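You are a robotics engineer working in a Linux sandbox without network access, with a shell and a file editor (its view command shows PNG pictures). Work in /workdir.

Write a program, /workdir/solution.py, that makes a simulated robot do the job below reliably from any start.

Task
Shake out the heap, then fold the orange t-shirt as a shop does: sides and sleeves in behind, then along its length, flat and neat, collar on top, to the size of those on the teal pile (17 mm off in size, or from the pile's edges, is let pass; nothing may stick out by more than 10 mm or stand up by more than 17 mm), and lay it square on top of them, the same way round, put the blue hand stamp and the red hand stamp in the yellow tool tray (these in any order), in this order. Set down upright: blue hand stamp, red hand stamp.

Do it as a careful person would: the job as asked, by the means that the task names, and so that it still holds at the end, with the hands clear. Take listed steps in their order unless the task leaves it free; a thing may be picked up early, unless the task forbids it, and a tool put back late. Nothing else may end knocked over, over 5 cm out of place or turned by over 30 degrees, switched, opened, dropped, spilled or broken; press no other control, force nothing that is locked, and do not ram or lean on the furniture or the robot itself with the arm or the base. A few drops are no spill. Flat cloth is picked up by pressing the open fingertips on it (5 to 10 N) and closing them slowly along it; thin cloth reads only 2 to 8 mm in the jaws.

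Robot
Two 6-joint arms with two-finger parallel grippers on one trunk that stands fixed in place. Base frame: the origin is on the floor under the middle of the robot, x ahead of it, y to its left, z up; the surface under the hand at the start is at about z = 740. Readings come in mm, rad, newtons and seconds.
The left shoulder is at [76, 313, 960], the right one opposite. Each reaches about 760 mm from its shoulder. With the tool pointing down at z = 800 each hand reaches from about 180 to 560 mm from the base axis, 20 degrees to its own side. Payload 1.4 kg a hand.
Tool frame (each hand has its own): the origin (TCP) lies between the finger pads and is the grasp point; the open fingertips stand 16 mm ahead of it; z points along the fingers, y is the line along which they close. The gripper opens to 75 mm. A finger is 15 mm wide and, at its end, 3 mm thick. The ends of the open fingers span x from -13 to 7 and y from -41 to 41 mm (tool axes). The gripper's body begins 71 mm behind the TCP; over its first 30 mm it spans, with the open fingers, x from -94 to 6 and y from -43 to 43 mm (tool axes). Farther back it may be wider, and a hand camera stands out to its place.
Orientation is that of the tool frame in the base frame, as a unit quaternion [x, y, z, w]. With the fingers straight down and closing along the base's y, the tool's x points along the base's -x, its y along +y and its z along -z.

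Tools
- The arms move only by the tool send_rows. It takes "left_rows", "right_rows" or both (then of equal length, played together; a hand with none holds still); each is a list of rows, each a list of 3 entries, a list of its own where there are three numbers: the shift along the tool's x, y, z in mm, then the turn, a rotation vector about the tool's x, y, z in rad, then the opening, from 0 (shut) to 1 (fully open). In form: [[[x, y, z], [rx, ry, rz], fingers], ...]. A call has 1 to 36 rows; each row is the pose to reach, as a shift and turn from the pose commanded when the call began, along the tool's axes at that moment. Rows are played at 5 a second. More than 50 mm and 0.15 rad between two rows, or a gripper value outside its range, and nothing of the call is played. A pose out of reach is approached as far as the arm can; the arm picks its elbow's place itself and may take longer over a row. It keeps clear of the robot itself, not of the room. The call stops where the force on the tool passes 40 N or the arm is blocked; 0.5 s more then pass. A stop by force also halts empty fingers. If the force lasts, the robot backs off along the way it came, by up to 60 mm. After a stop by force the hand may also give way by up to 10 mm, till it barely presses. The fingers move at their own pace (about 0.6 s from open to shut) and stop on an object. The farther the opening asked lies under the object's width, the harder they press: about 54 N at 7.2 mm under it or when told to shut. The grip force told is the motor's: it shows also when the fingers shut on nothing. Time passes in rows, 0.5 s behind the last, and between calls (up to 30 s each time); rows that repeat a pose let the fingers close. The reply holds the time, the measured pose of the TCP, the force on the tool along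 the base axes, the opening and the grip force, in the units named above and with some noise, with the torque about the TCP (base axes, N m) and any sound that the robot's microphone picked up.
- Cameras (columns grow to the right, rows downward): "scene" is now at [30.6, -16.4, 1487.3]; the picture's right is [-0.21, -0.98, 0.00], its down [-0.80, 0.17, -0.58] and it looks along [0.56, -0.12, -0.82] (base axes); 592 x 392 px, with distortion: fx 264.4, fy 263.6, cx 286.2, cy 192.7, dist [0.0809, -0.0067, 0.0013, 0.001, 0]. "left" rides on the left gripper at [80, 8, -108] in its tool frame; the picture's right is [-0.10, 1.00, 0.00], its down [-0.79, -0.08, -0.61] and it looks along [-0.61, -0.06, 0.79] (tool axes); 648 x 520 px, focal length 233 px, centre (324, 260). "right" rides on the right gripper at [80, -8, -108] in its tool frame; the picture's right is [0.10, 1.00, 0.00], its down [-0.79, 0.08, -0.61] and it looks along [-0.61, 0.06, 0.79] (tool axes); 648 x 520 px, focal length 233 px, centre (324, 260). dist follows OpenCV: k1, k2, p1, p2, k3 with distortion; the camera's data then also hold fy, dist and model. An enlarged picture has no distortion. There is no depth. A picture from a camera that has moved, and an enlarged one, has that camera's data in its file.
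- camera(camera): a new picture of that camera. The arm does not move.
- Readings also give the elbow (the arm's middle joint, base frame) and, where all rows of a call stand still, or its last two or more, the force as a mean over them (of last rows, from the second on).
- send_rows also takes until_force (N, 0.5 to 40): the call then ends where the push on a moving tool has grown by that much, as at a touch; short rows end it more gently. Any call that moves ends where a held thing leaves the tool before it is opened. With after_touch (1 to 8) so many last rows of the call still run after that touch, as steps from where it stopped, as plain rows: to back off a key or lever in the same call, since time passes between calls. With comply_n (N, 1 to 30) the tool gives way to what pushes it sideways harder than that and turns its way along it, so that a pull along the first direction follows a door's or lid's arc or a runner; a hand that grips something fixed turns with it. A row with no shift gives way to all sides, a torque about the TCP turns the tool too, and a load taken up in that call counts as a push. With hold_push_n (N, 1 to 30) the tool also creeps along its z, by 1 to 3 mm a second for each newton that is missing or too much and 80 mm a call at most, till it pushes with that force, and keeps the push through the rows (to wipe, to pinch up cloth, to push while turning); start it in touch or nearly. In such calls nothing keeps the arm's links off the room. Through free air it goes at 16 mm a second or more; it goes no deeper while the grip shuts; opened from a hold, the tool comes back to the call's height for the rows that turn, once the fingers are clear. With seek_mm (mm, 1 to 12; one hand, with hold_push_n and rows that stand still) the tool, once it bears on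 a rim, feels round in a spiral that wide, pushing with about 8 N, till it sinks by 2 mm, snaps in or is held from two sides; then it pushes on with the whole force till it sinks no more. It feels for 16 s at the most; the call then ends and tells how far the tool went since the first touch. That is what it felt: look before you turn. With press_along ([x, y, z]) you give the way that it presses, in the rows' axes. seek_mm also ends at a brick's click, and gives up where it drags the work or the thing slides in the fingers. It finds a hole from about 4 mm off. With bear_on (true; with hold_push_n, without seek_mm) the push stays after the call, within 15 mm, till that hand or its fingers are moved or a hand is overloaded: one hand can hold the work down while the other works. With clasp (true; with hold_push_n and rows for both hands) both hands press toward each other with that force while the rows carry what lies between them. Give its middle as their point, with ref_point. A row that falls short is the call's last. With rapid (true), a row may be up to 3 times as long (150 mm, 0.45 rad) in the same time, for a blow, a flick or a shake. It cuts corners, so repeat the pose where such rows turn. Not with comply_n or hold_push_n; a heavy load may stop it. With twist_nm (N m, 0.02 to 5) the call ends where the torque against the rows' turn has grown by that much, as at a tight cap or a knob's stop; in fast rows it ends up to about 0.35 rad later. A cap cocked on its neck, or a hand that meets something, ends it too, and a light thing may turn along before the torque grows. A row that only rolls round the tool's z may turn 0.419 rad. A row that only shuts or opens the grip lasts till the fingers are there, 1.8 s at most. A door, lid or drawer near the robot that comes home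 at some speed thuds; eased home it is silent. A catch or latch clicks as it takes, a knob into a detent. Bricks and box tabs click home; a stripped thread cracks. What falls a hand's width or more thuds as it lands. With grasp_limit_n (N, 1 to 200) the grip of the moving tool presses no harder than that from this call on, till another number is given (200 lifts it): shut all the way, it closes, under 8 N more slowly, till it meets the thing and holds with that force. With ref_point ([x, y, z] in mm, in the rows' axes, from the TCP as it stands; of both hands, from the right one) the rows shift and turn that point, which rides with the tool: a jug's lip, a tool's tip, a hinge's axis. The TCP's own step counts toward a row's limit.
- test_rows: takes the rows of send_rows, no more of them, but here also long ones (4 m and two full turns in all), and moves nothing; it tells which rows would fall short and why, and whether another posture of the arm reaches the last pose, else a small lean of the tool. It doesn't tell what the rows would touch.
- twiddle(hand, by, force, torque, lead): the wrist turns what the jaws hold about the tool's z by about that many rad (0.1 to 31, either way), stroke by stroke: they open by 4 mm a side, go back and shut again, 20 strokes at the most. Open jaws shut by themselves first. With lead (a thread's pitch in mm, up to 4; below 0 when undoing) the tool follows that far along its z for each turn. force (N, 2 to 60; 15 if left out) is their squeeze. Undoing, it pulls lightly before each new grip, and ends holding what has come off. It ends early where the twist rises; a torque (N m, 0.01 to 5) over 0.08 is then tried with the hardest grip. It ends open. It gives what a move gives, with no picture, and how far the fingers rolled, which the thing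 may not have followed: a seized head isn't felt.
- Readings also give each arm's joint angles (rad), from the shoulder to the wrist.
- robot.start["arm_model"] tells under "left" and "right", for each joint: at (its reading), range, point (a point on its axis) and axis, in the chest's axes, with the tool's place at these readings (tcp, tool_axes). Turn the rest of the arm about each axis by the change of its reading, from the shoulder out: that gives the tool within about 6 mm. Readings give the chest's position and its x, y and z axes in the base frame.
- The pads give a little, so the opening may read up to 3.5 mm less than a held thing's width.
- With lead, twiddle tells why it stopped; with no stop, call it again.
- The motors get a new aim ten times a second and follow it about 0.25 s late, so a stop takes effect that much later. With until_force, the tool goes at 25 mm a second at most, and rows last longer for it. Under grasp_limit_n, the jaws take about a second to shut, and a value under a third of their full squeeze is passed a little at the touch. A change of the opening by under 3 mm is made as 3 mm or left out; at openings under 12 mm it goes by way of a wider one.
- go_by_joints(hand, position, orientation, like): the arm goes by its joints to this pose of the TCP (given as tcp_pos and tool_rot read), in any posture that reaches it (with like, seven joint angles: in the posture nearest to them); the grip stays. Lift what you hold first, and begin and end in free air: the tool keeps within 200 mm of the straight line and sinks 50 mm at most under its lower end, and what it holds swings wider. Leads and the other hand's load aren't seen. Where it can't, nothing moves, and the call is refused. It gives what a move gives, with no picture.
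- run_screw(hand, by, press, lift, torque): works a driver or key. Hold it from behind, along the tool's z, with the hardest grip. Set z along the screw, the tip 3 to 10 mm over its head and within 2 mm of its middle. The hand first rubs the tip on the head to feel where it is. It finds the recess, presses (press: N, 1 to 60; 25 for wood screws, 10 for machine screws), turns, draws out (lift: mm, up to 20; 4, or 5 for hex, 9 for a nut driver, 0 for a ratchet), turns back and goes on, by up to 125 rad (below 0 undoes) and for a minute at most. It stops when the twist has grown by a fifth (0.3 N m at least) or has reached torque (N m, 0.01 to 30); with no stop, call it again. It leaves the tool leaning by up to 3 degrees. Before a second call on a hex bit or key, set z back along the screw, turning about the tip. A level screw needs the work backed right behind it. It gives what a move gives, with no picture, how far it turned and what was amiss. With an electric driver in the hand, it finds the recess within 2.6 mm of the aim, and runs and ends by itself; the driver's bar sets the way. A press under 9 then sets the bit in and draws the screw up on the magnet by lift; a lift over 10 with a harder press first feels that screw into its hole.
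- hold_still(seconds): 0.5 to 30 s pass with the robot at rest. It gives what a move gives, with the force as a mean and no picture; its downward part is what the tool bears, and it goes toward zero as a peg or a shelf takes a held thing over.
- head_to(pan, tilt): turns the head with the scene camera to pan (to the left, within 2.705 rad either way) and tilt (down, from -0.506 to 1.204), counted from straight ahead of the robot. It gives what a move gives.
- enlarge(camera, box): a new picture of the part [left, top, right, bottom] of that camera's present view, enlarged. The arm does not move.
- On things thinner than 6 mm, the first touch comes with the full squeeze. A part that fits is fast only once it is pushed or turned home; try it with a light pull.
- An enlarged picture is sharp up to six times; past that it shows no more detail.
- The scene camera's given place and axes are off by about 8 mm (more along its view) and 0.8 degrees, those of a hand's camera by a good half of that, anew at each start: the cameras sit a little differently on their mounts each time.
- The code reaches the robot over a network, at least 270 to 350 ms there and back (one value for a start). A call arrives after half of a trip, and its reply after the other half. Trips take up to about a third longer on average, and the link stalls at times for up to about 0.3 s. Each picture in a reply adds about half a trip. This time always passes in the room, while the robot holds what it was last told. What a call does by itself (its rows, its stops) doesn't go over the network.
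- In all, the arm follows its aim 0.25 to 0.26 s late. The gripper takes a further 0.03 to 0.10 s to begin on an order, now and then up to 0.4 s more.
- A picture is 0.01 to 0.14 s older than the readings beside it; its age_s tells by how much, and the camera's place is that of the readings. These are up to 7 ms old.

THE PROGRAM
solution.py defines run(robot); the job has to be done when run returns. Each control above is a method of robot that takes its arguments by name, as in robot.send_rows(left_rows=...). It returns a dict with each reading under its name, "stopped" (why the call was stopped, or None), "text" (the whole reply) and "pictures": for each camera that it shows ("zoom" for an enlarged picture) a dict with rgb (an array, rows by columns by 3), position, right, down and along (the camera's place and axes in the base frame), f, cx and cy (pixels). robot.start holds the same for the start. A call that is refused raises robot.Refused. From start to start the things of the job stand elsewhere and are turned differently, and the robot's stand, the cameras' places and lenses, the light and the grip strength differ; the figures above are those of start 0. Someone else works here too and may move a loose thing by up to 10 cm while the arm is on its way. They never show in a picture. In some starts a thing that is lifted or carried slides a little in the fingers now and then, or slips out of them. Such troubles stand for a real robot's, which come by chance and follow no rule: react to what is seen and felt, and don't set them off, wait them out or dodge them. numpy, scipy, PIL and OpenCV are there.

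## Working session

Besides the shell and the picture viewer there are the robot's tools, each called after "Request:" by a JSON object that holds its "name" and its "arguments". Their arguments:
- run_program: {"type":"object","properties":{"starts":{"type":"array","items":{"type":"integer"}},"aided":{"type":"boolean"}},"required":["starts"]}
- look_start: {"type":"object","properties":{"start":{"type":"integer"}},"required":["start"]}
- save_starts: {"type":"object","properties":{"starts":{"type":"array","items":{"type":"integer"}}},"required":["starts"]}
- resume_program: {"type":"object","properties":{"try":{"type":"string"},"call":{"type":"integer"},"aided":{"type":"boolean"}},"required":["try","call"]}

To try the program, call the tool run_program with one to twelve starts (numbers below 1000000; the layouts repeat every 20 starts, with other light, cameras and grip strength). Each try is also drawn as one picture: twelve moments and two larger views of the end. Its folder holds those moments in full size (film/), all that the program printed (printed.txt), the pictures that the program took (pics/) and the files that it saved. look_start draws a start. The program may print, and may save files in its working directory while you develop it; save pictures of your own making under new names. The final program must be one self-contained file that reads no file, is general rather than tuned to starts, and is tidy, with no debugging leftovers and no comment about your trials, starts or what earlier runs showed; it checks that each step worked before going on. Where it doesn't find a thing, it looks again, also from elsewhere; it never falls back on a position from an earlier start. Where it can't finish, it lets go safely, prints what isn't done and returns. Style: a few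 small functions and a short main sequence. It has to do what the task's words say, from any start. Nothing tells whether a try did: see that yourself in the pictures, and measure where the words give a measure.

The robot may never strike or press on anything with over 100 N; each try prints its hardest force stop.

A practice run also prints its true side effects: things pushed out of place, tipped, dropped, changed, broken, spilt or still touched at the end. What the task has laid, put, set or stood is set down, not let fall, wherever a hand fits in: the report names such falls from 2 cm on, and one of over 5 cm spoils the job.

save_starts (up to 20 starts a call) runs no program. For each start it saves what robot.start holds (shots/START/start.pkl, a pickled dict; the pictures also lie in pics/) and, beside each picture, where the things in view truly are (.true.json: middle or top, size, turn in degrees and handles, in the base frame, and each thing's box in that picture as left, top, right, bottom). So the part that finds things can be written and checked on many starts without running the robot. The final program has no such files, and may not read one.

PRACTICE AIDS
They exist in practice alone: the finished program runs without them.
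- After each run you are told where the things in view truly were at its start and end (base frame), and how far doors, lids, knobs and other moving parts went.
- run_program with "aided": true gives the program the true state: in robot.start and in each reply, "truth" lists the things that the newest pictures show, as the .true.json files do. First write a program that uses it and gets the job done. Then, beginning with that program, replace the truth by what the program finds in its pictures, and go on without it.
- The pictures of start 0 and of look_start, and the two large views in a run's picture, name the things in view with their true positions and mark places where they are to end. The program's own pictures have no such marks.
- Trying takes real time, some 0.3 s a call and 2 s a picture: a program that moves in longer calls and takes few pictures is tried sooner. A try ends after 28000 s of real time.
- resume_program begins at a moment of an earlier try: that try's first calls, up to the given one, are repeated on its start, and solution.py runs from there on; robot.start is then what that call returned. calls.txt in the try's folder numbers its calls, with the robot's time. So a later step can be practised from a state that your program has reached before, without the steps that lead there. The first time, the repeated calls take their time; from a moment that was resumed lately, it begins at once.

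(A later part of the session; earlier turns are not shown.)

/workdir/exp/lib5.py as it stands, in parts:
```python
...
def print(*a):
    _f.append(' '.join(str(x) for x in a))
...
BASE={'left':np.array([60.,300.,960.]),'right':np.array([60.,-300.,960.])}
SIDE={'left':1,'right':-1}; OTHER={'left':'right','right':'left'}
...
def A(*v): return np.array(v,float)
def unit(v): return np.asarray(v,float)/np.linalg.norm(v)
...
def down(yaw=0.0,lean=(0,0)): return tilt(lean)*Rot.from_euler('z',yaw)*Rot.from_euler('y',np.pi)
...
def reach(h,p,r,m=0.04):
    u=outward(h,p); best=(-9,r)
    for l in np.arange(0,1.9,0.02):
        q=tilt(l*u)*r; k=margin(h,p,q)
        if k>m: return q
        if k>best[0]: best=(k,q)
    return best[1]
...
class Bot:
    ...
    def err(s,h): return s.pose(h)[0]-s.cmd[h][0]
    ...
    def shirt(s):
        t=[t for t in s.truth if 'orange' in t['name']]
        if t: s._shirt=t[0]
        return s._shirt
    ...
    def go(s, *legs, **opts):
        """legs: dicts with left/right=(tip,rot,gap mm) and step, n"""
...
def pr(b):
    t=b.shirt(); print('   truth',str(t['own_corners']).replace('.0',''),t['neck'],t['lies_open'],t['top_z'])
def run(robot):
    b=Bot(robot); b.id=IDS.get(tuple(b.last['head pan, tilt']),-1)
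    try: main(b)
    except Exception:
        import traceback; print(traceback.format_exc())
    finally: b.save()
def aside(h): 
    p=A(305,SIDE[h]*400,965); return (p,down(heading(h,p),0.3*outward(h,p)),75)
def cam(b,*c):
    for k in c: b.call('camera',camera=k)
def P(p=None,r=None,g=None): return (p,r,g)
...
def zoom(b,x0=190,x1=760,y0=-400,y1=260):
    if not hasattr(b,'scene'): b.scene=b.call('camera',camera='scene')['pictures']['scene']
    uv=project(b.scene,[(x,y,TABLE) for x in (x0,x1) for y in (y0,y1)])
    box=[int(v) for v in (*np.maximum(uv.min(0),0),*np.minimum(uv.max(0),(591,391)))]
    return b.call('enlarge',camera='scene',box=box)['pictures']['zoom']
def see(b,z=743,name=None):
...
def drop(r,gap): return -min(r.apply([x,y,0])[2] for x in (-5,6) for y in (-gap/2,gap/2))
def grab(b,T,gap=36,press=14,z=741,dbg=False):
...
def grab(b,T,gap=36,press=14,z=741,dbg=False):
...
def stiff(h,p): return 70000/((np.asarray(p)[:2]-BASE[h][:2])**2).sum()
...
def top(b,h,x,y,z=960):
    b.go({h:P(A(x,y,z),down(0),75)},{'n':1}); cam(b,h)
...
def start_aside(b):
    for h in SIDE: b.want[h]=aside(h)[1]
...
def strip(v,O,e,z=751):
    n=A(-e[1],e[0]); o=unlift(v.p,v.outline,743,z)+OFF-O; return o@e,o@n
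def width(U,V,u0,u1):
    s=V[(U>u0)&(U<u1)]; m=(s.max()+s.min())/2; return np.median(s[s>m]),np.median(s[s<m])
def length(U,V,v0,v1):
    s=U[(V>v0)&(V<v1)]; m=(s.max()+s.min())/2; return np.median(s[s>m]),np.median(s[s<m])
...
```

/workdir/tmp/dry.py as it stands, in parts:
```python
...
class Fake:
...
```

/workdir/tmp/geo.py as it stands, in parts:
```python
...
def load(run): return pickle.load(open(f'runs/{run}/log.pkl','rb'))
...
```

```bash
cd /workdir; ls runs/026_start18 runs/026_start18/pics; cat tmp/last.sh tmp/batch.sh tmp/sheet.py tmp/hc.py tmp/dry.py tmp/d2.py; cat shots/18/pics/*scene*.true.json | head -120
```

```text
runs/026_start18:
calls.txt
film
film.png
log.pkl
log.txt
pics
printed.txt
see018.png
solution.py

runs/026_start18/pics:
070_zoom.json
070_zoom.png
072_left.json
072_left.png
073_right.json
073_right.png
077_left.json
077_left.png
078_right.json
078_right.png
080_left.json
080_left.png
081_right.json
081_right.png
084_scene.json
084_scene.png
085_zoom.json
085_zoom.png
087_left.json
087_left.png
088_right.json
088_right.png
091_zoom.json
091_zoom.png
R=$(ls -d runs/*|tail -1); date; cut -c1-200 $R/log.txt | ${FILT:-cat}; python3 tmp/sheet.py ${1:-5} ${2:-320} $(ls $R/pics/*left.png $R/pics/*right.png 2>/dev/null| grep -v /000_ | sort) $(ls $R/see*.png 2>/dev/null)
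# usage: batch.sh RUN COLS WIDTH [last n see pictures]
date; for r in $(ls -d runs/$1_* | sort -V); do echo $r $(grep -E "out of reach|stopped|Error|leant" $r/log.txt | grep -v raise | cut -c1-170); done
N=${4:-3}; python3 tmp/sheet.py $2 $3 $(for r in $(ls -d runs/$1_* | sort -V); do f=($(ls $r/see*.png 2>/dev/null | tail -$N)); while [ ${#f[@]} -lt $N ]; do f=($r/pics/000_scene.png ${f[@]}); done; echo ${f[@]}; done)
import sys, cv2, numpy as np, glob
def sheet(files,out,cols=3,w=592,labels=None):
    ims=[]
    for i,f in enumerate(files):
        im=cv2.imread(f) if isinstance(f,str) else f
        im=cv2.resize(im,(w,int(im.shape[0]*w/im.shape[1])),interpolation=cv2.INTER_AREA if im.shape[1]>w else cv2.INTER_CUBIC)
        lab=labels[i] if labels else (f.replace('runs/','').replace('/pics','').replace('.png','') if isinstance(f,str) else str(i))
        cv2.putText(im,lab,(4,14),0,0.45,(0,0,0),3); cv2.putText(im,lab,(4,14),0,0.45,(0,255,255),1)
        ims.append(im)
    rows=[]
    for r in range(0,len(ims),cols):
        row=ims[r:r+cols]; H=max(i.shape[0] for i in row)
        row=[np.vstack([i,np.zeros((H-i.shape[0],w,3),np.uint8)]) for i in row]
        row+=[np.zeros((H,w,3),np.uint8)]*(cols-len(row))
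        rows.append(np.hstack(row))
    cv2.imwrite(out,np.vstack(rows))
if __name__=='__main__':
    sheet(sys.argv[3:],'tmp/s.png',int(sys.argv[1]),int(sys.argv[2]))
"""hc.py SIZE files: hand pictures cropped round the fingertips, others round the cloth -> tmp/o.png"""
import sys,cv2,numpy as np
out=[];S=int(sys.argv[1])
for f in sys.argv[2:]:
    im=cv2.imread(f)
    if f.endswith(('left.png','right.png')): x,y,w,h=(200 if 'left' in f else 220),90,240,240; s=260
    else:
        b,g,r=[im[...,i].astype(float)+4 for i in range(3)]
        m=((np.log(r/g)>0.3)&(np.log(r/g)>np.log(g/b))&(np.log(r/g)<0.9)&(r>50)).astype(np.uint8)
        n,lab,st,_=cv2.connectedComponentsWithStats(cv2.morphologyEx(m,cv2.MORPH_OPEN,np.ones((3,3))))
        x,y,w,h=st[1+st[1:,4].argmax(),:4] if n>1 else (0,0,*im.shape[1::-1]); s=max(w,h)*1.25
    M=np.array([[S/s,0,S/2-(x+w/2)*S/s],[0,S/s,S/2-(y+h/2)*S/s]])
    c=cv2.warpAffine(im,M,(S,S),flags=cv2.INTER_CUBIC); cv2.putText(c,f.split('/')[1][:13]+' '+f.split('/')[-1][:7],(2,12),0,.4,(0,255,255),1); out.append(c)
k=max(1,1600//S)
while len(out)>k and len(out)%k: out.append(out[0]*0)
cv2.imwrite('tmp/o.png',np.vstack([np.hstack(out[i:i+k]) for i in range(0,len(out),k)]))
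"""dry run of solution.py against a kinematic stand-in: checks row limits, reach, plate"""
import sys, pickle, numpy as np, builtins, os
sys.path.insert(0,'/workdir'); os.chdir('/tmp')
import solution as S
from scipy.spatial.transform import Rotation as Rot
class Fake:
    Refused=Exception
    def __init__(s,n):
        s.start=pickle.load(open(f'/workdir/shots/{n}/start.pkl','rb')); s.o=dict(s.start); s.t=0; s.calls=0
        s.o['text']=''; s.o['stopped']=None; s.truths=[]
    def out(s):
        s.calls+=1; o=dict(s.o); o['time']=round(s.t,1); o['truth']=s.truth; return o
    def send_rows(s,rapid=False,**k):
        path={h:[(np.array(s.o[h+'_tcp_pos'])+Rot.from_quat(s.o[h+'_tool_rot']).apply(S.TIP),Rot.from_quat(s.o[h+'_tool_rot']))]*37 for h in S.SIDE}
        for h in S.SIDE:
            rows=k.get(h+'_rows')
            if not rows: continue
            p=np.array(s.o[h+'_tcp_pos']); r=Rot.from_quat(s.o[h+'_tool_rot']); a=np.zeros(3); w=Rot.identity(); f=3 if rapid else 1
            for i,(d,v,g) in enumerate(rows):
                d=np.array(d); v=Rot.from_rotvec(v)
                if np.linalg.norm(d-a)>50*f or (w.inv()*v).magnitude()>0.15*f: builtins.print('ROW TOO LONG',h,i,np.linalg.norm(d-a),(w.inv()*v).magnitude())
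                a,w=d,v; q=p+r.apply(d); R=r*v; tip=q+R.apply(S.TIP)
                path[h][i]=(tip,R); n=i+1
                c=S.plate_clear(tip,R); cz=(q+R.apply([80,0,-108]))[2]
                if c<0 or cz<770 or S.margin(h,tip,R)<0: builtins.print('call',s.calls+1,h,'row',i,tip.round(0),'plate',round(c),'cam z',round(cz),'margin',round(S.margin(h,tip,R),2))
            s.o[h+'_tcp_pos']=q.tolist(); s.o[h+'_tool_rot']=R.as_quat().tolist(); s.o[h+'_finger_gap']=max(g*75,2.5)
        cl=[S.arms_clear(path['left'][i],path['right'][i]) for i in range(n)]
        if min(cl)<0: i=int(np.argmin(cl)); builtins.print('call',s.calls+1,'row',i,'ARMS',round(min(cl)),path['left'][i][0].round(0),path['right'][i][0].round(0))
        s.o['left_mean force']=s.o['right_mean force']=[0,0,5]
        s.t+=0.9+0.2*n; return s.out()
    def __getattr__(s,n): return lambda **k: s.out()
exec(open('/workdir/tmp/dry.py').read())
f=Fake(18); f.truth=[dict(own_corners=[[680,115,741],[680,-190,741],[375,-275,741],[325,190,741]],centre=[316,-252,772],name='orange',neck=[245,-54,743],lies_open=0,top_z=0)]
f.start['truth']=f.truth
for h in S.SIDE:
    p,r,g=S.pair(330,-40,300,1250,yaw=0.2)[h]; r=S.reach(h,p,r)
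    for o in (f.start,f.o): o[h+'_tcp_pos']=(p-r.apply(S.TIP)).tolist(); o[h+'_tool_rot']=r.as_quat().tolist()
class V:
    outline=np.array([(x,y) for x in range(0,432) for y in (93,-93)]+[(x,y) for x in (0,432) for y in range(-93,93)],float)@np.array([[.995,.1],[-.1,.995]])+(227,-56)-S.OFF+(3,0)
    p=f.start['pictures']['scene']
S.see=lambda b,**k:V; S.zoom=lambda *a:None; S.Bot.save=lambda s:None
S.run(f); print(f.t,[l for l in S._f if '!!' in l or 'Trace' in l or 'cost' in l])
{"time_s": 0.0, "things": [{"name": "orange t-shirt", "centre": [334.0, -258.0, 772.0], "corners": [[290.0, -357.0, 742.0], [434.0, -188.0, 744.0], [385.0, -157.0, 744.0], [217.0, -306.0, 748.0]], "top_z": 851.0, "own_corners": [[330.0, -179.0, 741.0], [338.0, -251.0, 741.0], [236.0, -307.0, 741.0], [411.0, -203.0, 741.0]], "lies_open": 0.21, "neck": [312.0, -342.0, 745.0], "box": [317, 150, 382, 208]}, {"name": "blue hand stamp", "centre": [531.0, 231.0, 771.0], "size": [34.0, 34.0, 45.0], "yaw": -87.0, "tilt": 0, "foot_top_z": [749.0, 794.0], "box": [201, 137, 212, 149]}, {"name": "tray", "top": [576.0, 347.0, 753.0], "size": [124.0, 164.0], "yaw": -87.0}, {"name": "red hand stamp", "centre": [621.0, 235.0, 771.0], "size": [34.0, 34.0, 45.0], "yaw": -87.0, "tilt": 0, "foot_top_z": [749.0, 794.0], "box": [199, 117, 211, 129]}, {"name": "folded teal t-shirt", "centre": [324.0, 314.0, 780.0], "size": [189.0, 229.0, 21.0], "yaw": -87.0, "tilt": 0, "foot_top_z": [770.0, 790.0], "box": [146, 164, 206, 232]}, {"name": "folded teal t-shirt", "centre": [318.0, 319.0, 759.0], "size": [189.0, 229.0, 21.0], "yaw": -89.0, "tilt": 0, "foot_top_z": [749.0, 770.0], "box": [148, 173, 208, 235]}, {"name": "shirt pile ware board", "centre": [321.0, 317.0, 744.0], "size": [230.0, 260.0, 9.0], "yaw": -88.0, "tilt":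 0, "foot_top_z": [740.0, 749.0], "box": [141, 161, 218, 244]}, {"name": "yellow tool tray", "centre": [576.0, 347.0, 764.0], "size": [130.0, 170.0, 30.0], "yaw": -87.0, "tilt": 0, "foot_top_z": [749.0, 779.0], "box": [151, 112, 193, 159]}, {"name": "class ware board", "centre": [577.0, 314.0, 744.0], "size": [210.0, 190.0, 9.0], "yaw": -87.0, "tilt": 0, "foot_top_z": [740.0, 749.0], "box": [154, 113, 215, 164]}]}
```

View /workdir/runs/026_start18/film.png

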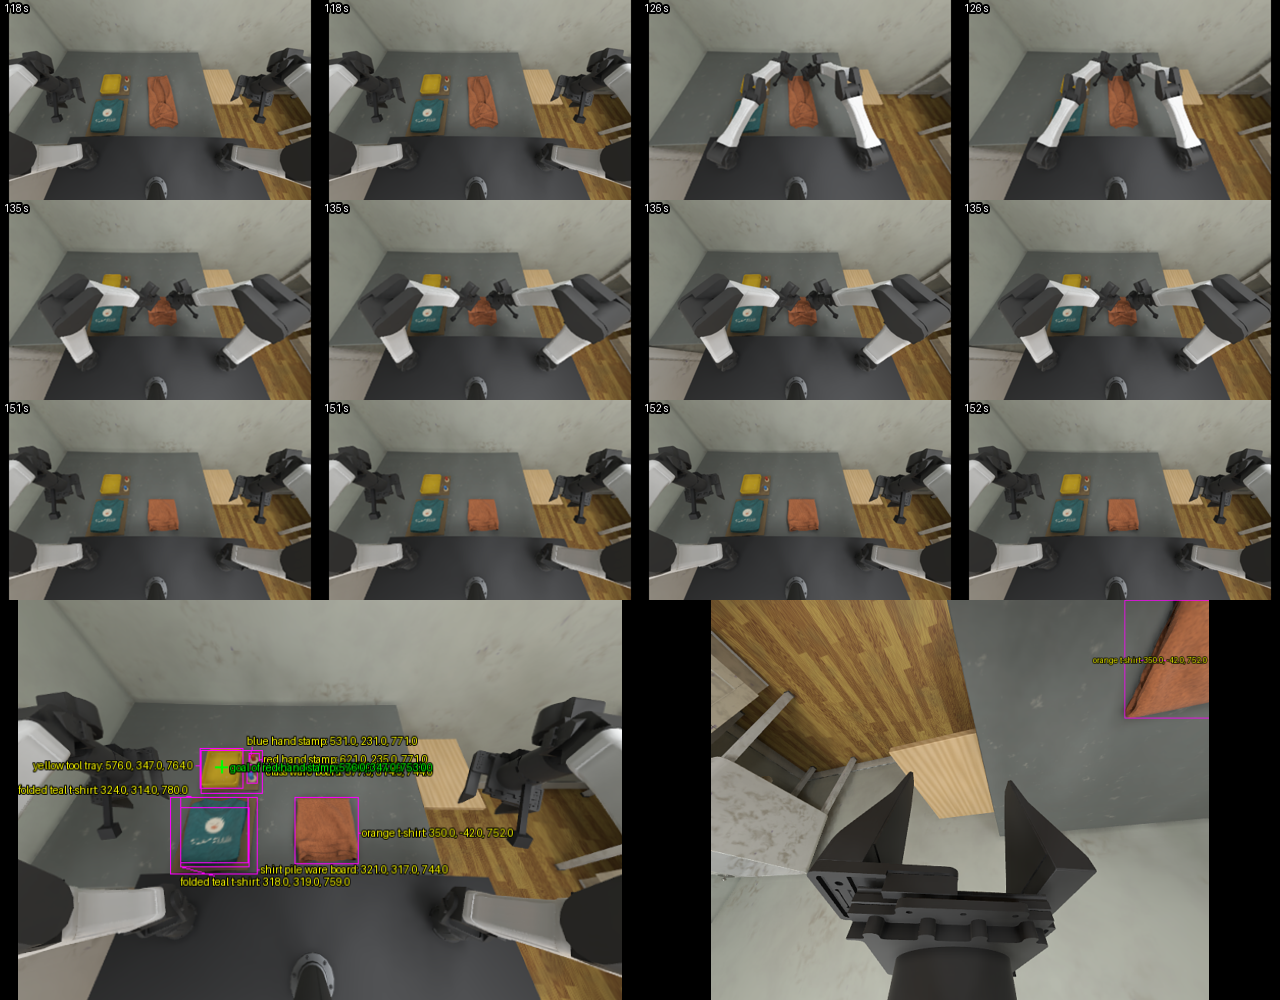

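```bash
cd /workdir; cat exp/lib5.py > solution.py; cat >> solution.py <<'EOF'
def main(b):
    start_aside(b); tn=0.09; HO={'left':A(0,-8),'right':A(0,0)}; O=A(229,-52); e=A(np.cos(tn),np.sin(tn)); n=A(-e[1],e[0])
    S0={'left':(421,73),'right':(420,-58)}
    T={h:(O+u*e+w*n+HO[h],SIDE[h]*n+0.9*e) for h,(u,w) in S0.items()}
    Q=grab(b,T,gap=54,lift=0,z=742,side=0.08)
    legs=[]; m=4; hw=65
    def rot(h,k,l): y=tn-SIDE[h]*(0.75+1.55*k); return down(y,l*A(np.cos(y),np.sin(y)))
    for u,z,k in ((.03,780,0),(.15,810,0),(.5,815,0),(.72,800,0),(.85,790,.5),(.95,780,.9),(1,768,1)):
        legs.append({h:P(A(*(T[h][0]+(O+50*e+m*n+SIDE[h]*hw*n+HO[h]-T[h][0])*u+SIDE[h]*n*(8+10*min(1,2*k))),z),rot(h,k,0.55)) for h in SIDE})
    b.go(*legs,{'n':1}); zoom(b)
    b.go({h:P(g=28) for h in SIDE},{**{h:P(b.cmd[h][0]+[-12,SIDE[h]*6,8]) for h in SIDE},'n':3},{h:P(b.cmd[h][0]+[0,SIDE[h]*8,60]) for h in SIDE},{h:P(b.cmd[h][0]+[30,SIDE[h]*26,160],rot(h,0.5,0.4)) for h in SIDE},{h:aside(h) for h in SIDE}); v=see(b,z=743)
    U,V=strip(v,O,e,755); L,R=width(U,V,70,120); F,N=length(U,V,(L+R)/2-55,(L+R)/2+55); print(L,R,F,N,U.min())
    u0=U.min()+42
    T={h:(O+u0*e+w*n+HO[h],SIDE[h]*n-e) for h,w in (('left',L-17),('right',R+17))}
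    def rot(h,k,l=0.3): y=tn*(1-k)-SIDE[h]*(2.3-1.5*k); return down(y,l*A(np.cos(y),np.sin(y)))
    Q=grab(b,T,gap=62,lift=0,z=742,dbg=True,R={h:rot(h,0,0.45) for h in SIDE}); W=L-R-34+14
    def at(x,y,z,k,turn=0.05,**kw): return {**{h:P(A(x-SIDE[h]*W/2*np.sin(turn),y+SIDE[h]*W/2,z)+[*HO[h],0],rot(h,k,0.45)) for h in SIDE},**kw}
    c=O+u0*e+(L+R)/2*n
    b.go(at(c[0]+10,c[1],800,0,tn),at(c[0]+70,c[1],890,.2,tn),at(c[0]+130,c[1],970,.4),at(c[0]+130,c[1],1040,.5),{'n':1}); cam(b,'scene'); pr(b)
    b.go(at(290,314,1040,.6,step=35),at(215,314,1020,.7,step=25),at(215,314,985,.7,step=25),{'n':1}); cam(b,'scene','left','right'); pr(b)
    b.go(at(245,314,960,.8,step=25),at(310,314,905,.9,step=25),at(378,314,835,1,step=25),at(396,314,815,1,step=25),{'n':1}); cam(b,'scene'); zoom(b,190,480,170,470)
    b.go({h:P(g=34) for h in SIDE},{**{h:P(b.cmd[h][0]+[18,SIDE[h]*8,8]) for h in SIDE},'n':3},{h:P(b.cmd[h][0]+[25,SIDE[h]*16,140]) for h in SIDE},{'right':aside('right'),'left':P(A(300,520,1000),down(0.3))})
    zoom(b,190,480,170,470); pr(b); print(b.shirt()); top(b,'left',360,314,980)
EOF
cat > tmp/d3.py <<'EOF'
exec(open('/workdir/tmp/dry.py').read())
f=Fake(18); f.truth=[dict(own_corners=[[680,115,741],[680,-190,741],[375,-275,741],[325,190,741]],centre=[316,-252,772],name='orange',neck=[245,-54,743],lies_open=0,top_z=0)]
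f.start['truth']=f.truth
for h in S.SIDE:
    p,r,g=S.aside(h); r=S.reach(h,p,r)
    for o in (f.start,f.o): o[h+'_tcp_pos']=(p-r.apply(S.TIP)).tolist(); o[h+'_tool_rot']=r.as_quat().tolist()
class V:
    outline=np.array([(x,y) for x in range(0,232) for y in (93,-93)]+[(x,y) for x in (0,232) for y in range(-93,93)],float)@np.array([[.995,.1],[-.1,.995]])+(237,-50)-S.OFF+(3,0)
    p=f.start['pictures']['scene']
S.see=lambda b,**k:V; S.zoom=lambda *a:None; S.Bot.save=lambda s:None
S.run(f); print(f.t,[l for l in S._f if '!!' in l or 'Trace' in l or 'cost' in l])
EOF
python3 tmp/d3.py | grep -v "plate [1-9]" | head -40
```

```text
45.7 ['   pinch cost 0.36']
```

Request:
{"name": "resume_program", "arguments": {"try": "021_start18", "call": 49, "aided": true}}

```text
start 18: the program ran to its end; ended at 170 s after 21 calls; force stops 0; side effects: te shirt is still touched; picture: runs/027_start18/film.png
truly, at the start (base frame, mm): orange t-shirt middle [334.0, -258.0, 772.0], its own corners (two of the hem, then the upper outer ends) [[330.0, -179.0, 741.0], [338.0, -251.0, 741.0], [236.0, -307.0, 741.0], [411.0, -203.0, 741.0]], the middle of its top edge [312.0, -342.0, 745.0], 21% lying open; blue hand stamp middle [531.0, 231.0, 771.0], turned -87.0 degrees; tray top [576.0, 347.0, 753.0], turned -87.0 degrees; red hand stamp middle [621.0, 235.0, 771.0], turned -87.0 degrees; folded teal t-shirt middle [324.0, 314.0, 780.0], turned -87.0 degrees; folded teal t-shirt middle [318.0, 319.0, 759.0], turned -89.0 degrees; shirt pile ware board middle [321.0, 317.0, 744.0], turned -88.0 degrees; yellow tool tray middle [576.0, 347.0, 764.0], turned -87.0 degrees; class ware board middle [577.0, 314.0, 744.0], turned -87.0 degrees
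truly, at the end (base frame, mm): orange t-shirt middle [279.0, 277.0, 957.0], its own corners (two of the hem, then the upper outer ends) [[266.0, 339.0, 1025.0], [266.0, 264.0, 1054.0], [277.0, 322.0, 940.0], [277.0, 249.0, 952.0]], the middle of its top edge [250.0, 212.0, 974.0], 16% lying open; blue hand stamp middle [531.0, 231.0, 771.0], turned -87.0 degrees; tray top [576.0, 347.0, 753.0], turned -87.0 degrees; red hand stamp middle [621.0, 235.0, 771.0], turned -87.0 degrees; folded teal t-shirt middle [324.0, 314.0, 780.0], turned -87.0 degrees; folded teal t-shirt middle [318.0, 319.0, 759.0], turned -89.0 degrees; shirt pile ware board middle [321.0, 317.0, 744.0], turned -88.0 degrees; yellow tool tray middle [576.0, 347.0, 764.0], turned -87.0 degrees; class ware board middle [577.0, 314.0, 744.0], turned -87.0 degrees
```

```bash
cd /workdir; R=runs/027_start18; cut -c1-220 $R/log.txt | tail -42; python3 tmp/hc.py 320 $(ls $R/pics/*.png | sort)
```

```text
    left cmd [625.  53. 719.] z [ 0.4 -0.4 -0.8] err [17.8 -0.2 33.7] F [-5.1  2.3  2.4] gap 53.8 0.0
    right cmd [642. -76. 720.] z [ 0.4  0.5 -0.8] err [ 8.5  4.9 28. ] F [ 0.5 -0.   3.3] gap 53.6 0.0
[3] send_rows real 8.8s t=125.8 
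    left cmd [625.  53. 707.] z [ 0.4 -0.4 -0.8] err [19.9 -1.3 45.2] F [-1.1  0.8  4.4] gap 54.0 0.4
[4] send_rows real 17.1s t=128.3 
    left cmd [625.  53. 707.] z [ 0.4 -0.4 -0.8] err [22.5 -8.9 45.6] F [-2.4  0.6  4.4] gap 3.2 56.1
    right cmd [642. -76. 720.] z [ 0.4  0.5 -0.8] err [ 9.1 10.7 28.7] F [-2.2 -0.8  3.6] gap 3.4 56.0
[5] send_rows real 41.0s t=133.7 
    left cmd [271.  31. 768.] z [-0.3 -0.4 -0.9] err [ 18.2 -10.1  15.4] F [ 0.5 -1.3  1.1] gap 3.0 56.1
    right cmd [ 286. -126.  768.] z [-0.4  0.4 -0.9] err [ 4.9 16.   7.4] F [0.4 2.6 0.2] gap 3.4 55.6
[8] send_rows real 48.5s t=145.6 
    left cmd [305. 400. 965.] z [ 0.3  0.1 -1. ] err [8.7 1.  7.2] F [-1.8 -0.6 -1.9] gap 74.8 0.0
    right cmd [ 305. -400.  965.] z [ 0.3 -0.1 -1. ] err [-1.9  4.4 -1. ] F [-0.3  0.7 -1.2] gap 75.0 0.1
   area 42352
   truth [[247, 7, 755], [262, -91, 746], [341, -1, 756], [363, -72, 747]] [259.0, -45.0, 742.0] 0.27 784.0
108.0136376801698 -90.32129735447045 229.55118038226232 20.71153668494702 7.996444898425893
[10] send_rows real 7.2s t=151.6 
    left cmd [271.  35. 767.] z [-0.3 -0.3 -0.9] err [8.4 1.4 9.5] F [ 0.7 -0.2  1. ] gap 61.6 0.1
    right cmd [ 285. -121.  767.] z [-0.3  0.3 -0.9] err [1.3 4.5 5.6] F [-1.8 -0.6  0.3] gap 62.0 0.0
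[13] send_rows real 6.5s t=154.2 
    left cmd [263.  36. 734.] z [-0.3 -0.3 -0.9] err [13.7  0.5 16.8] F [-0.3  1.4  7.9] gap 61.6 0.0
    right cmd [ 283. -125.  737.] z [-0.3  0.3 -0.9] err [ 1.9  7.4 12.6] F [-1.1 -0.6  9.1] gap 62.0 0.0
[16] send_rows real 59.1s t=161.3 
    left cmd [263.  36. 734.] z [-0.3 -0.3 -0.9] err [ 23.4 -11.7  17.9] F [ 0.7 -0.2  4.8] gap 4.4 18.1
    right cmd [ 283. -125.  737.] z [-0.3  0.3 -0.9] err [11.9 19.3 13. ] F [-0.3  0.9  6.8] gap 6.8 16.5
[19] send_rows real 26.8s t=165.3 
    left cmd [ 404.   42. 1040.] z [ 0.  -0.4 -0.9] err [  4.4 -10.3  13.8] F [-4.1  0.5 -3.7] gap 4.2 16.6
    right cmd [ 412. -128. 1040.] z [ 0.   0.5 -0.9] err [-0.1 16.8 -4.6] F [ 1.2  2.9 -0.6] gap 6.4 15.2
   truth [[388, -13, 1054], [396, -82, 1038], [382, -49, 924], [420, -106, 947]] [368.0, -130.0, 971.0] 0.17 1090.0
[21] send_rows real 26.1s t=169.5 ['left hand out of reach, approached as far as the arm can: row 14 (row 14: joint 6 at its end (1 is at the shoulder); short by 5.0 mm and 0.14 rad)']
Traceback (most recent call last):
  File "solution.py", line 106, in run
    try: main(b)
         ~~~~^^^
  File "solution.py", line 386, in main
    b.go(at(290,314,1040,.6,step=35),at(215,314,1020,.7,step=25),at(215,314,985,.7,step=25),{'n':1}); cam(b,'scene','left','right'); pr(b)
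    ~~~~^^^^^^^^^^^^^^^^^^^^^^^^^^^^^^^^^^^^^^^^^^^^^^^^^^^^^^^^^^^^^^^^^^^^^^^^^^^^^^^^^^^^^^^^^^^^
  File "solution.py", line 93, in go
    if 'out of reach' in o['text']: raise RuntimeError('short')
                                    ^^^^^^^^^^^^^^^^^^^^^^^^^^^
RuntimeError: short
```

View /workdir/tmp/o.png

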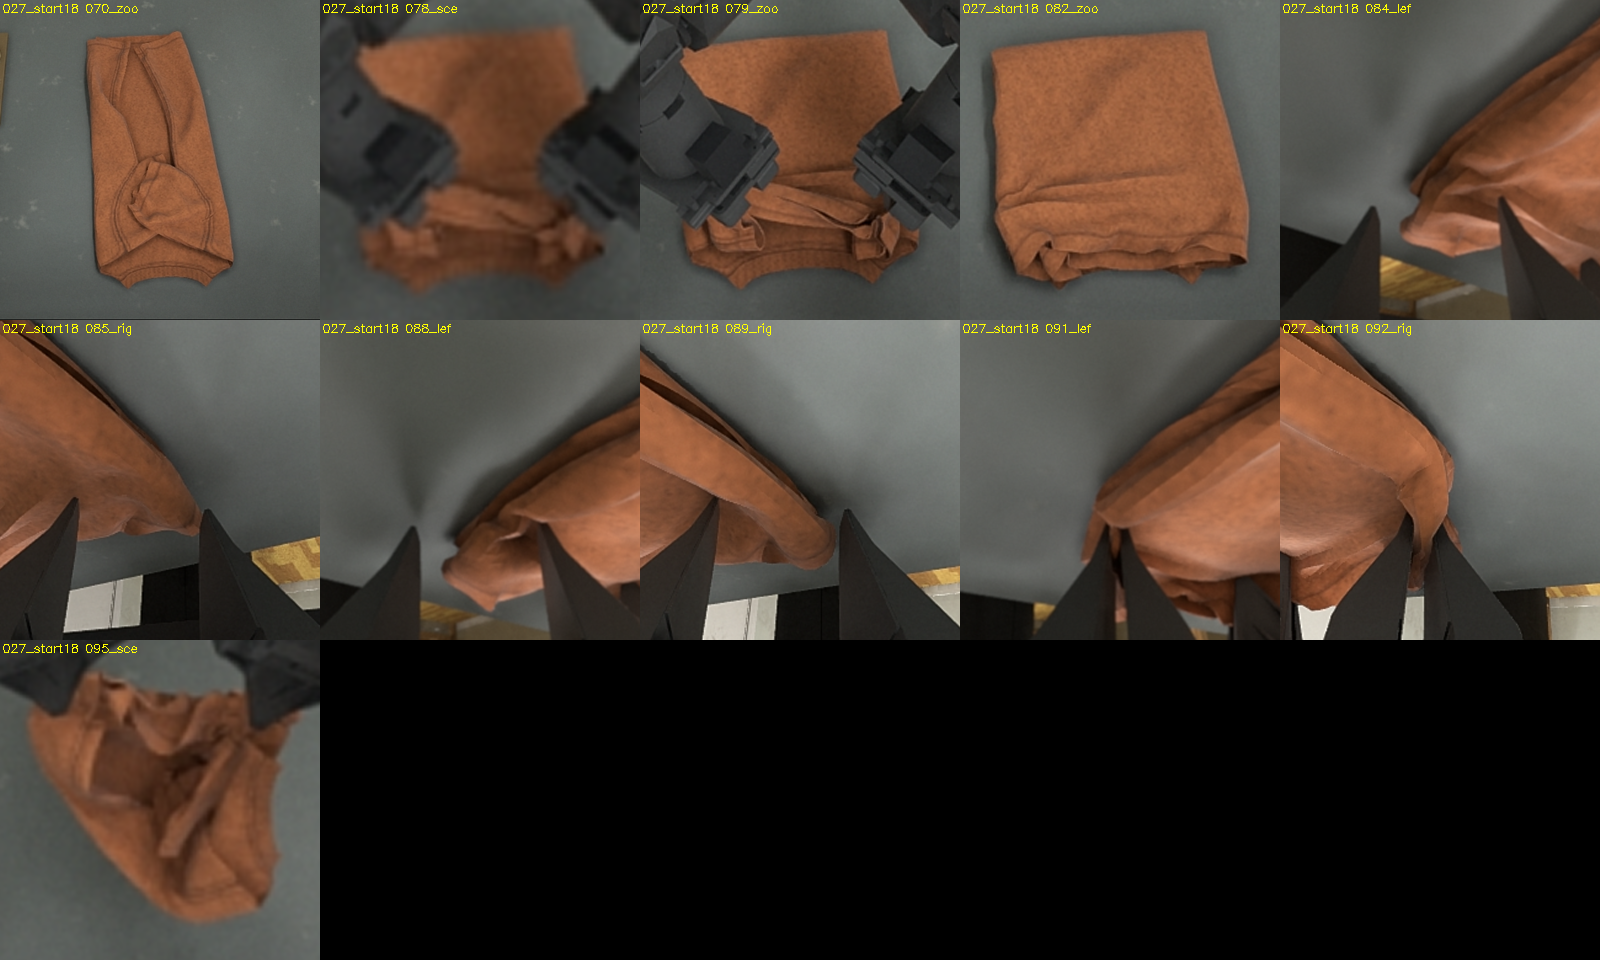

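```bash
cd /workdir; python3 - <<'EOF'
import pickle,numpy as np,sys
s=pickle.load(open('shots/18/start.pkl','rb'))
for h in ('left','right'):
    m=s['arm_model'][h]
    print(h,m if not isinstance(m,dict) else {k:v for k,v in m.items() if k!='joints'})
    if isinstance(m,dict) and 'joints' in m:
        for j in m['joints']: print('  ',j)
L=pickle.load(open('runs/027_start18/log.pkl','rb'))
for n,o in L[-3:]: print(n,o.get('left_joint angles'),o.get('right_joint angles'),o.get('left_tcp_pos'))
EOF
python3 tmp/hc.py 400 $(ls runs/022_start18/pics/*.png | sort | tail -8)
```

```text
left {'at': [-0.69307, 0.08919, 0.0, 1.72892, 1.32942, 1.5865, -0.68836], 'range': [[-2.58309, 3.01942], [-1.53589, 2.05949], [0.0, 0.0], [0.03491, 3.05433], [-1.53589, 1.53589], [0.03491, 3.10669], [-2.05949, 2.05949]], 'point': [[60.0, 300.0, -40.9], [75.4, 312.8, 0.0], [75.4, 312.8, 0.0], [93.5, 327.8, 263.0], [287.5, 488.9, 261.2], [317.6, 513.9, 186.9], [286.7, 489.0, 151.9]], 'axis': [[0.0, 0.0, -1.0], [-0.6389, 0.7693, 0.0], [0.0, 0.0, 0.0], [-0.6389, 0.7693, 0.0], [-0.6389, 0.7693, 0.0], [0.7693, 0.6389, -0.0058], [0.0145, -0.0084, 0.9999]], 'slides': [False, False, False, False, False, False, False], 'tcp': [240.8, 489.9, 21.5], 'tool_axes': [[-0.9999, -0.0047, 0.0144], [-0.0046, 1.0, 0.0084], [-0.0145, 0.0084, -0.9999]]}
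right {'at': [0.73147, 0.21921, 0.0, 1.46171, 1.4495, 1.56085, 0.72815], 'range': [[-2.58309, 3.01942], [-1.53589, 2.05949], [0.0, 0.0], [0.03491, 3.05433], [-1.53589, 1.53589], [0.03491, 3.10669], [-2.05949, 2.05949]], 'point': [[60.0, -300.0, -40.9], [74.9, -286.6, 0.0], [74.9, -286.6, 0.0], [117.6, -248.3, 257.7], [303.7, -81.2, 290.4], [333.8, -54.3, 216.9], [304.4, -80.1, 181.1]], 'axis': [[0.0, 0.0, 1.0], [-0.668, 0.7442, 0.0], [0.0, 0.0, 0.0], [-0.668, 0.7442, 0.0], [-0.668, 0.7442, 0.0], [-0.7442, -0.6679, -0.0113], [0.0017, 0.015, -0.9999]], 'slides': [False, False, False, False, False, False, False], 'tcp': [260.6, -78.3, 50.1], 'tool_axes': [[-1.0, -0.0033, -0.0018], [-0.0034, 0.9999, 0.015], [0.0017, 0.015, -0.9999]]}
send_rows [0.569, 0.539, 0.0, 0.789, 1.484, 1.182, -0.918] [0.367, 0.377, 0.0, 1.107, 1.442, 1.086, -1.222] [407.2, 41.6, 1066.8]
camera None None None
send_rows [-0.661, -0.531, 0.0, 2.016, 1.309, 0.981, -2.051] [1.148, 0.716, 0.0, 0.684, 0.949, 1.417, -0.262] [273.4, 390.2, 1055.2]
```

View /workdir/tmp/o.png

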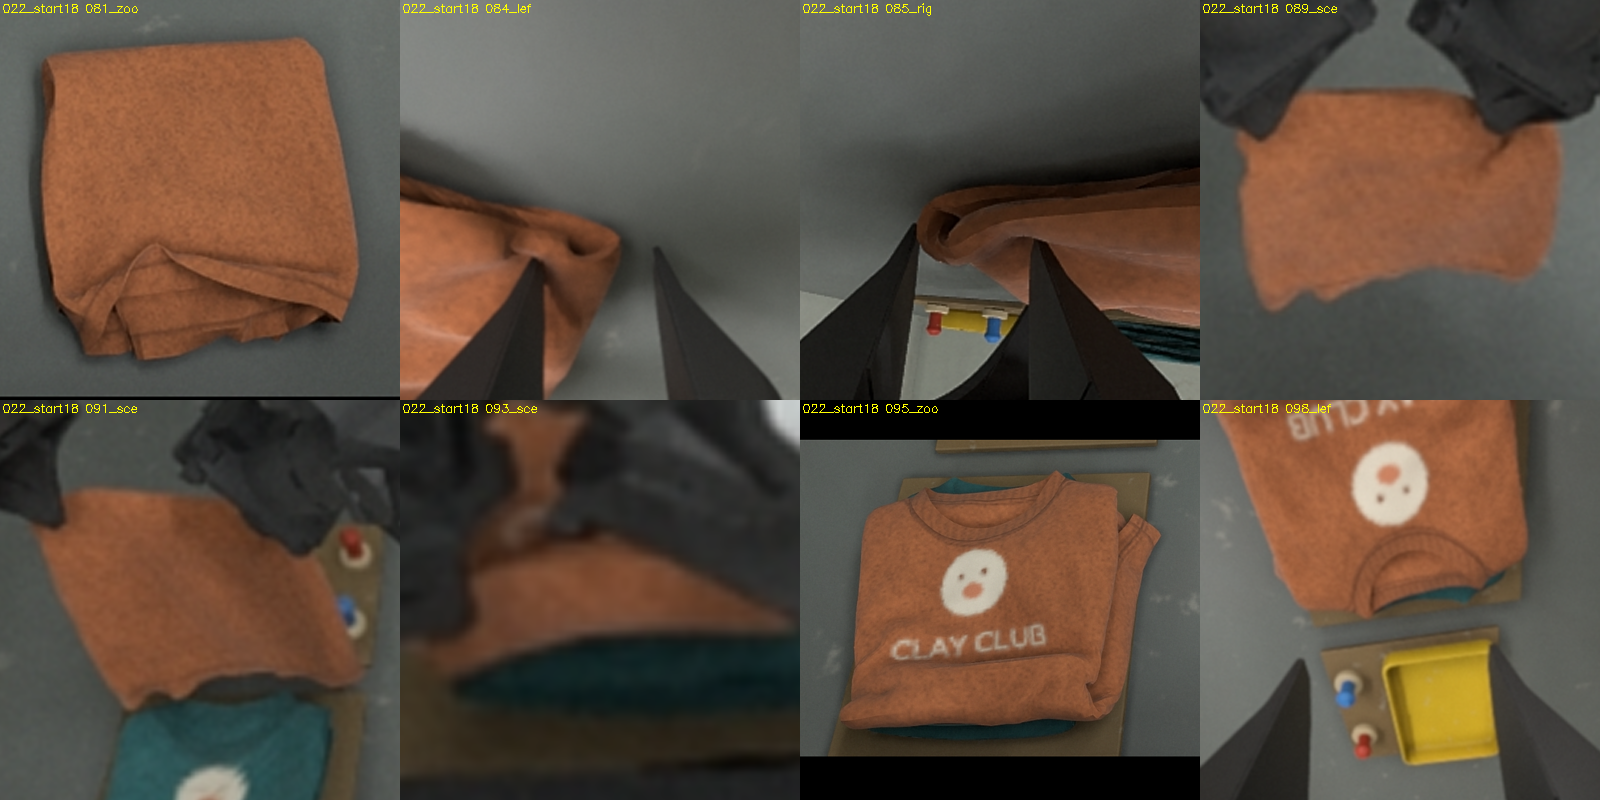

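```bash
cd /workdir; cat exp/lib5.py > exp/lib6.py; cat >> exp/lib6.py <<'EOF'
HO={'left':A(0,-8),'right':A(0,0)}
def fold18(b,target=68,hw=60,pull=(8,8)):
    start_aside(b); tn=0.09; O=A(229,-52); e=A(np.cos(tn),np.sin(tn)); n=A(-e[1],e[0])
    S0={'left':(421,73),'right':(420,-58)}
    T={h:(O+u*e+w*n+HO[h],SIDE[h]*n+0.9*e) for h,(u,w) in S0.items()}
    Q=grab(b,T,gap=54,lift=0,z=742,side=0.08)
    legs=[]; m=9
    def rot(h,k,l): y=tn-SIDE[h]*(0.75+1.55*k); return down(y,l*A(np.cos(y),np.sin(y)))
    for u,z,k in ((.03,780,0),(.15,810,0),(.5,815,0),(.72,800,0),(.85,790,.5),(.95,780,.9),(1,768,1)):
        legs.append({h:P(A(*(T[h][0]+(O+target*e+m*n+SIDE[h]*hw*n+HO[h]-T[h][0])*u+SIDE[h]*n*(pull[0]+pull[1]*min(1,2*k))),z),rot(h,k,0.55)) for h in SIDE})
    b.go(*legs,{'n':1})
    b.go({h:P(g=28) for h in SIDE},{**{h:P(b.cmd[h][0]+[-12,SIDE[h]*4,8]) for h in SIDE},'n':3},{h:P(b.cmd[h][0]+[0,SIDE[h]*8,60]) for h in SIDE},{h:P(b.cmd[h][0]+[30,SIDE[h]*26,160],rot(h,0.5,0.4)) for h in SIDE},{h:aside(h) for h in SIDE}); v=see(b,z=743)
    U,V=strip(v,O,e,755); L,R=width(U,V,70,120); F,N=length(U,V,(L+R)/2-55,(L+R)/2+55); print(L,R,F,N,U.min())
    return O,e,n,tn,L,R,F,U.min()
def scoop(b,T,R,gap=54,slide=14,z=741,force=4,dbg=True):
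    Z={h:z+drop(reach(h,A(*T[h][0],z),R[h]),gap) for h in T}; S={h:T[h][0]+slide*unit(T[h][1]) for h in T}
    b.go({h:P(A(*S[h],Z[h]+110),R[h],gap) for h in T},{h:P(A(*S[h],Z[h]+22)) for h in T},{'n':1})
    E={h:b.err(h)[:2]*0.8 for h in T}
    b.go({**{h:P(A(*(S[h]-E[h]),Z[h]-(4+force/stiff(h,T[h][0])))) for h in T},'n':2},{'n':2})
    if dbg: cam(b,*T)
    z0={h:b.cmd[h][0][2] for h in T}; dz={h:Z[h]-z-drop(R[h],0) for h in T}
    b.go({**{h:P(A(*(T[h][0]-E[h]),z0[h])) for h in T},'n':2},*[{h:P(A(*(T[h][0]-E[h]),z0[h]-dz[h]*k),g=gap*(1-k)) for h in T} for k in (.2,.4,.6)],{'n':1})
    if dbg: cam(b,*T)
    b.go({h:P(g=0) for h in T},{'n':1})
    if dbg: cam(b,*T)
EOF
cat exp/lib6.py > solution.py; cat >> solution.py <<'EOF'
def main(b):
    O,e,n,tn,L,R,F,N=fold18(b)
    u0=N+52
    T={h:(O+u0*e+w*n+HO[h],SIDE[h]*n-0.8*e) for h,w in (('left',L-20),('right',R+20))}
    def rot(h,k,l=0.4,s=0.4): y=tn*(1-k)-SIDE[h]*(2.35-1.7*k); return down(y,l*A(np.cos(y),np.sin(y))+s*SIDE[h]*A(-np.sin(y),np.cos(y)))
    scoop(b,T,{h:rot(h,0) for h in SIDE}); W=L-R-40+14
    def at(x,y,z,k,turn=0.05,**kw): return {**{h:P(A(x-SIDE[h]*W/2*np.sin(turn),y+SIDE[h]*W/2,z)+[*HO[h],0],rot(h,k,0.4,0.4-0.7*k)) for h in SIDE},**kw}
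    c=O+u0*e+(L+R)/2*n
    b.go(at(c[0]+10,c[1],800,0,tn),at(c[0]+70,c[1],890,.3,tn),at(c[0]+130,c[1],970,.6),at(c[0]+130,c[1],1040,.8),{'n':1}); cam(b,'scene'); pr(b)
    b.go(at(300,314,1040,.9,step=35),at(225,314,1020,.95,step=25),at(225,314,975,.95,step=25),{'n':1}); cam(b,'scene','left','right'); pr(b)
    b.go(at(250,314,955,1,step=25),at(310,314,900,1,step=25),at(372,314,835,1,step=25),at(388,314,815,1,step=25),{'n':1}); cam(b,'scene'); zoom(b,190,480,170,470)
    b.go({h:P(g=34) for h in SIDE},{**{h:P(b.cmd[h][0]+[18,SIDE[h]*18,8]) for h in SIDE},'n':3},{h:P(b.cmd[h][0]+[25,SIDE[h]*26,140]) for h in SIDE},{'right':aside('right'),'left':P(A(300,520,1000),down(0.3))})
    zoom(b,190,480,170,470); pr(b); print(b.shirt()); top(b,'left',360,314,980)
EOF
python3 tmp/d3.py | head -40
python3 - <<'EOF'
import sys,pickle,numpy as np,glob
sys.path.insert(0,'/workdir')
import solution as S
from scipy.spatial.transform import Rotation as Rot
print=__builtins__.print
for f in ['runs/027_start18/log.pkl']:
  for n,o in pickle.load(open(f,'rb')):
    if n!='send_rows': continue
    for h in S.SIDE:
        r=Rot.from_quat(o[h+'_tool_rot']); tip=np.array(o[h+'_tcp_pos'])+r.apply(S.TIP)
        x,y,z=r.as_matrix().T; w=tip-42*x-182.4*z-S.BASE[h]; q1=np.arctan2(w[1],w[0]); side=np.array([-np.sin(q1),np.cos(q1),0]); y0=side-z*(z@side)
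        print(h,round(q1,2),round(np.arcsin(z@side),2),round(np.arctan2(-y0@x,y0@y),2),o[h+'_joint angles'], z.round(2))
EOF
```

```text
call 2 right row 1 [640. -77. 720.] plate 357 cam z 762 margin 0.11
call 2 right row 2 [640. -77. 720.] plate 357 cam z 762 margin 0.11
call 2 right row 3 [640. -77. 720.] plate 357 cam z 762 margin 0.11
call 3 right row 0 [640. -77. 720.] plate 357 cam z 762 margin 0.11
call 3 right row 1 [640. -77. 720.] plate 357 cam z 762 margin 0.11
call 7 left row 0 [271.  30. 759.] plate -1 cam z 832 margin 0.53
call 7 left row 1 [271.  30. 742.] plate -1 cam z 816 margin 0.52
call 7 left row 2 [271.  30. 742.] plate -1 cam z 816 margin 0.52
call 7 left row 3 [271.  30. 742.] plate -1 cam z 816 margin 0.52
48.800000000000004 ['   pinch cost 0.36']
left -0.35 -0.21 -0.24 [0.353, 1.225, 0.0, 0.695, 0.59, 1.36, -0.239] [ 0.5 -0.4 -0.8]
right 0.28 0.41 0.41 [0.276, 1.237, 0.0, 0.749, 0.539, 1.161, -0.408] [ 0.4  0.5 -0.8]
left -0.36 -0.21 -0.24 [0.358, 1.321, 0.0, 0.644, 0.592, 1.363, -0.239] [ 0.4 -0.4 -0.8]
right 0.28 0.42 0.41 [0.278, 1.253, 0.0, 0.853, 0.387, 1.154, -0.414] [ 0.4  0.5 -0.7]
left -0.36 -0.21 -0.24 [0.358, 1.325, 0.0, 0.641, 0.581, 1.363, -0.239] [ 0.4 -0.4 -0.8]
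right 0.28 0.41 0.41 [0.278, 1.253, 0.0, 0.853, 0.387, 1.154, -0.414] [ 0.4  0.5 -0.7]
left -0.36 -0.23 -0.24 [0.363, 1.328, 0.0, 0.646, 0.545, 1.344, -0.236] [ 0.5 -0.4 -0.8]
right 0.28 0.43 0.41 [0.283, 1.255, 0.0, 0.857, 0.368, 1.141, -0.412] [ 0.4  0.6 -0.7]
left -0.71 -0.56 -1.48 [0.716, 0.457, 0.0, 2.061, 0.496, 1.016, -1.484] [-0.3 -0.5 -0.8]
right 0.47 0.56 1.97 [0.473, 0.438, 0.0, 2.138, 0.717, 1.012, -1.967] [-0.4  0.4 -0.8]
left 0.39 -0.01 -0.02 [-0.387, -0.159, 0.0, 1.941, 1.031, 1.555, -0.017] [ 0.3  0.1 -0.9]
right -0.38 0.01 0.01 [-0.38, -0.178, 0.0, 1.984, 1.035, 1.562, -0.007] [ 0.3 -0.1 -1. ]
left -0.77 -0.43 -1.43 [0.768, 0.447, 0.0, 2.077, 0.534, 1.145, -1.428] [-0.2 -0.3 -0.9]
right 0.54 0.44 1.88 [0.539, 0.408, 0.0, 2.166, 0.689, 1.131, -1.88] [-0.3  0.3 -0.9]
left -0.77 -0.43 -1.42 [0.775, 0.504, 0.0, 2.121, 0.422, 1.145, -1.424] [-0.2 -0.4 -0.9]
right 0.53 0.44 1.9 [0.534, 0.466, 0.0, 2.206, 0.588, 1.127, -1.895] [-0.3  0.3 -0.9]
left -0.78 -0.43 -1.43 [0.778, 0.508, 0.0, 2.117, 0.363, 1.141, -1.429] [-0.2 -0.4 -0.9]
right 0.53 0.47 1.91 [0.534, 0.466, 0.0, 2.204, 0.534, 1.101, -1.902] [-0.3  0.4 -0.9]
left -0.57 -0.39 -0.92 [0.569, 0.539, 0.0, 0.789, 1.484, 1.182, -0.918] [ 0.1 -0.5 -0.9]
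right 0.37 0.48 1.22 [0.367, 0.377, 0.0, 1.107, 1.442, 1.086, -1.222] [ 0.   0.5 -0.9]
left 0.66 -0.59 -2.05 [-0.661, -0.531, 0.0, 2.016, 1.309, 0.981, -2.051] [ 0.6 -0.3 -0.8]
right 1.15 0.15 0.26 [1.148, 0.716, 0.0, 0.684, 0.949, 1.417, -0.262] [ 0.1  0.7 -0.7]
```

Request:
{"name": "resume_program", "arguments": {"try": "021_start18", "call": 49, "aided": true}}

```text
start 18: the program ran to its end; ended at 182 s after 31 calls; force stops 1, the hardest at 40 N; side effects: none; picture: runs/028_start18/film.png
truly, at the start (base frame, mm): orange t-shirt middle [334.0, -258.0, 772.0], its own corners (two of the hem, then the upper outer ends) [[330.0, -179.0, 741.0], [338.0, -251.0, 741.0], [236.0, -307.0, 741.0], [411.0, -203.0, 741.0]], the middle of its top edge [312.0, -342.0, 745.0], 21% lying open; blue hand stamp middle [531.0, 231.0, 771.0], turned -87.0 degrees; tray top [576.0, 347.0, 753.0], turned -87.0 degrees; red hand stamp middle [621.0, 235.0, 771.0], turned -87.0 degrees; folded teal t-shirt middle [324.0, 314.0, 780.0], turned -87.0 degrees; folded teal t-shirt middle [318.0, 319.0, 759.0], turned -89.0 degrees; shirt pile ware board middle [321.0, 317.0, 744.0], turned -88.0 degrees; yellow tool tray middle [576.0, 347.0, 764.0], turned -87.0 degrees; class ware board middle [577.0, 314.0, 744.0], turned -87.0 degrees
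truly, at the end (base frame, mm): orange t-shirt middle [287.0, 271.0, 808.0], its own corners (two of the hem, then the upper outer ends) [[385.0, 350.0, 794.0], [393.0, 270.0, 803.0], [277.0, 311.0, 802.0], [281.0, 240.0, 826.0]], the middle of its top edge [322.0, 300.0, 811.0], 29% lying open; blue hand stamp middle [531.0, 231.0, 771.0], turned -87.0 degrees; tray top [576.0, 347.0, 753.0], turned -87.0 degrees; red hand stamp middle [621.0, 235.0, 771.0], turned -87.0 degrees; folded teal t-shirt middle [324.0, 314.0, 780.0], turned -87.0 degrees; folded teal t-shirt middle [318.0, 319.0, 759.0], turned -89.0 degrees; shirt pile ware board middle [321.0, 317.0, 744.0], turned -88.0 degrees; yellow tool tray middle [576.0, 347.0, 764.0], turned -87.0 degrees; class ware board middle [577.0, 314.0, 744.0], turned -87.0 degrees
```

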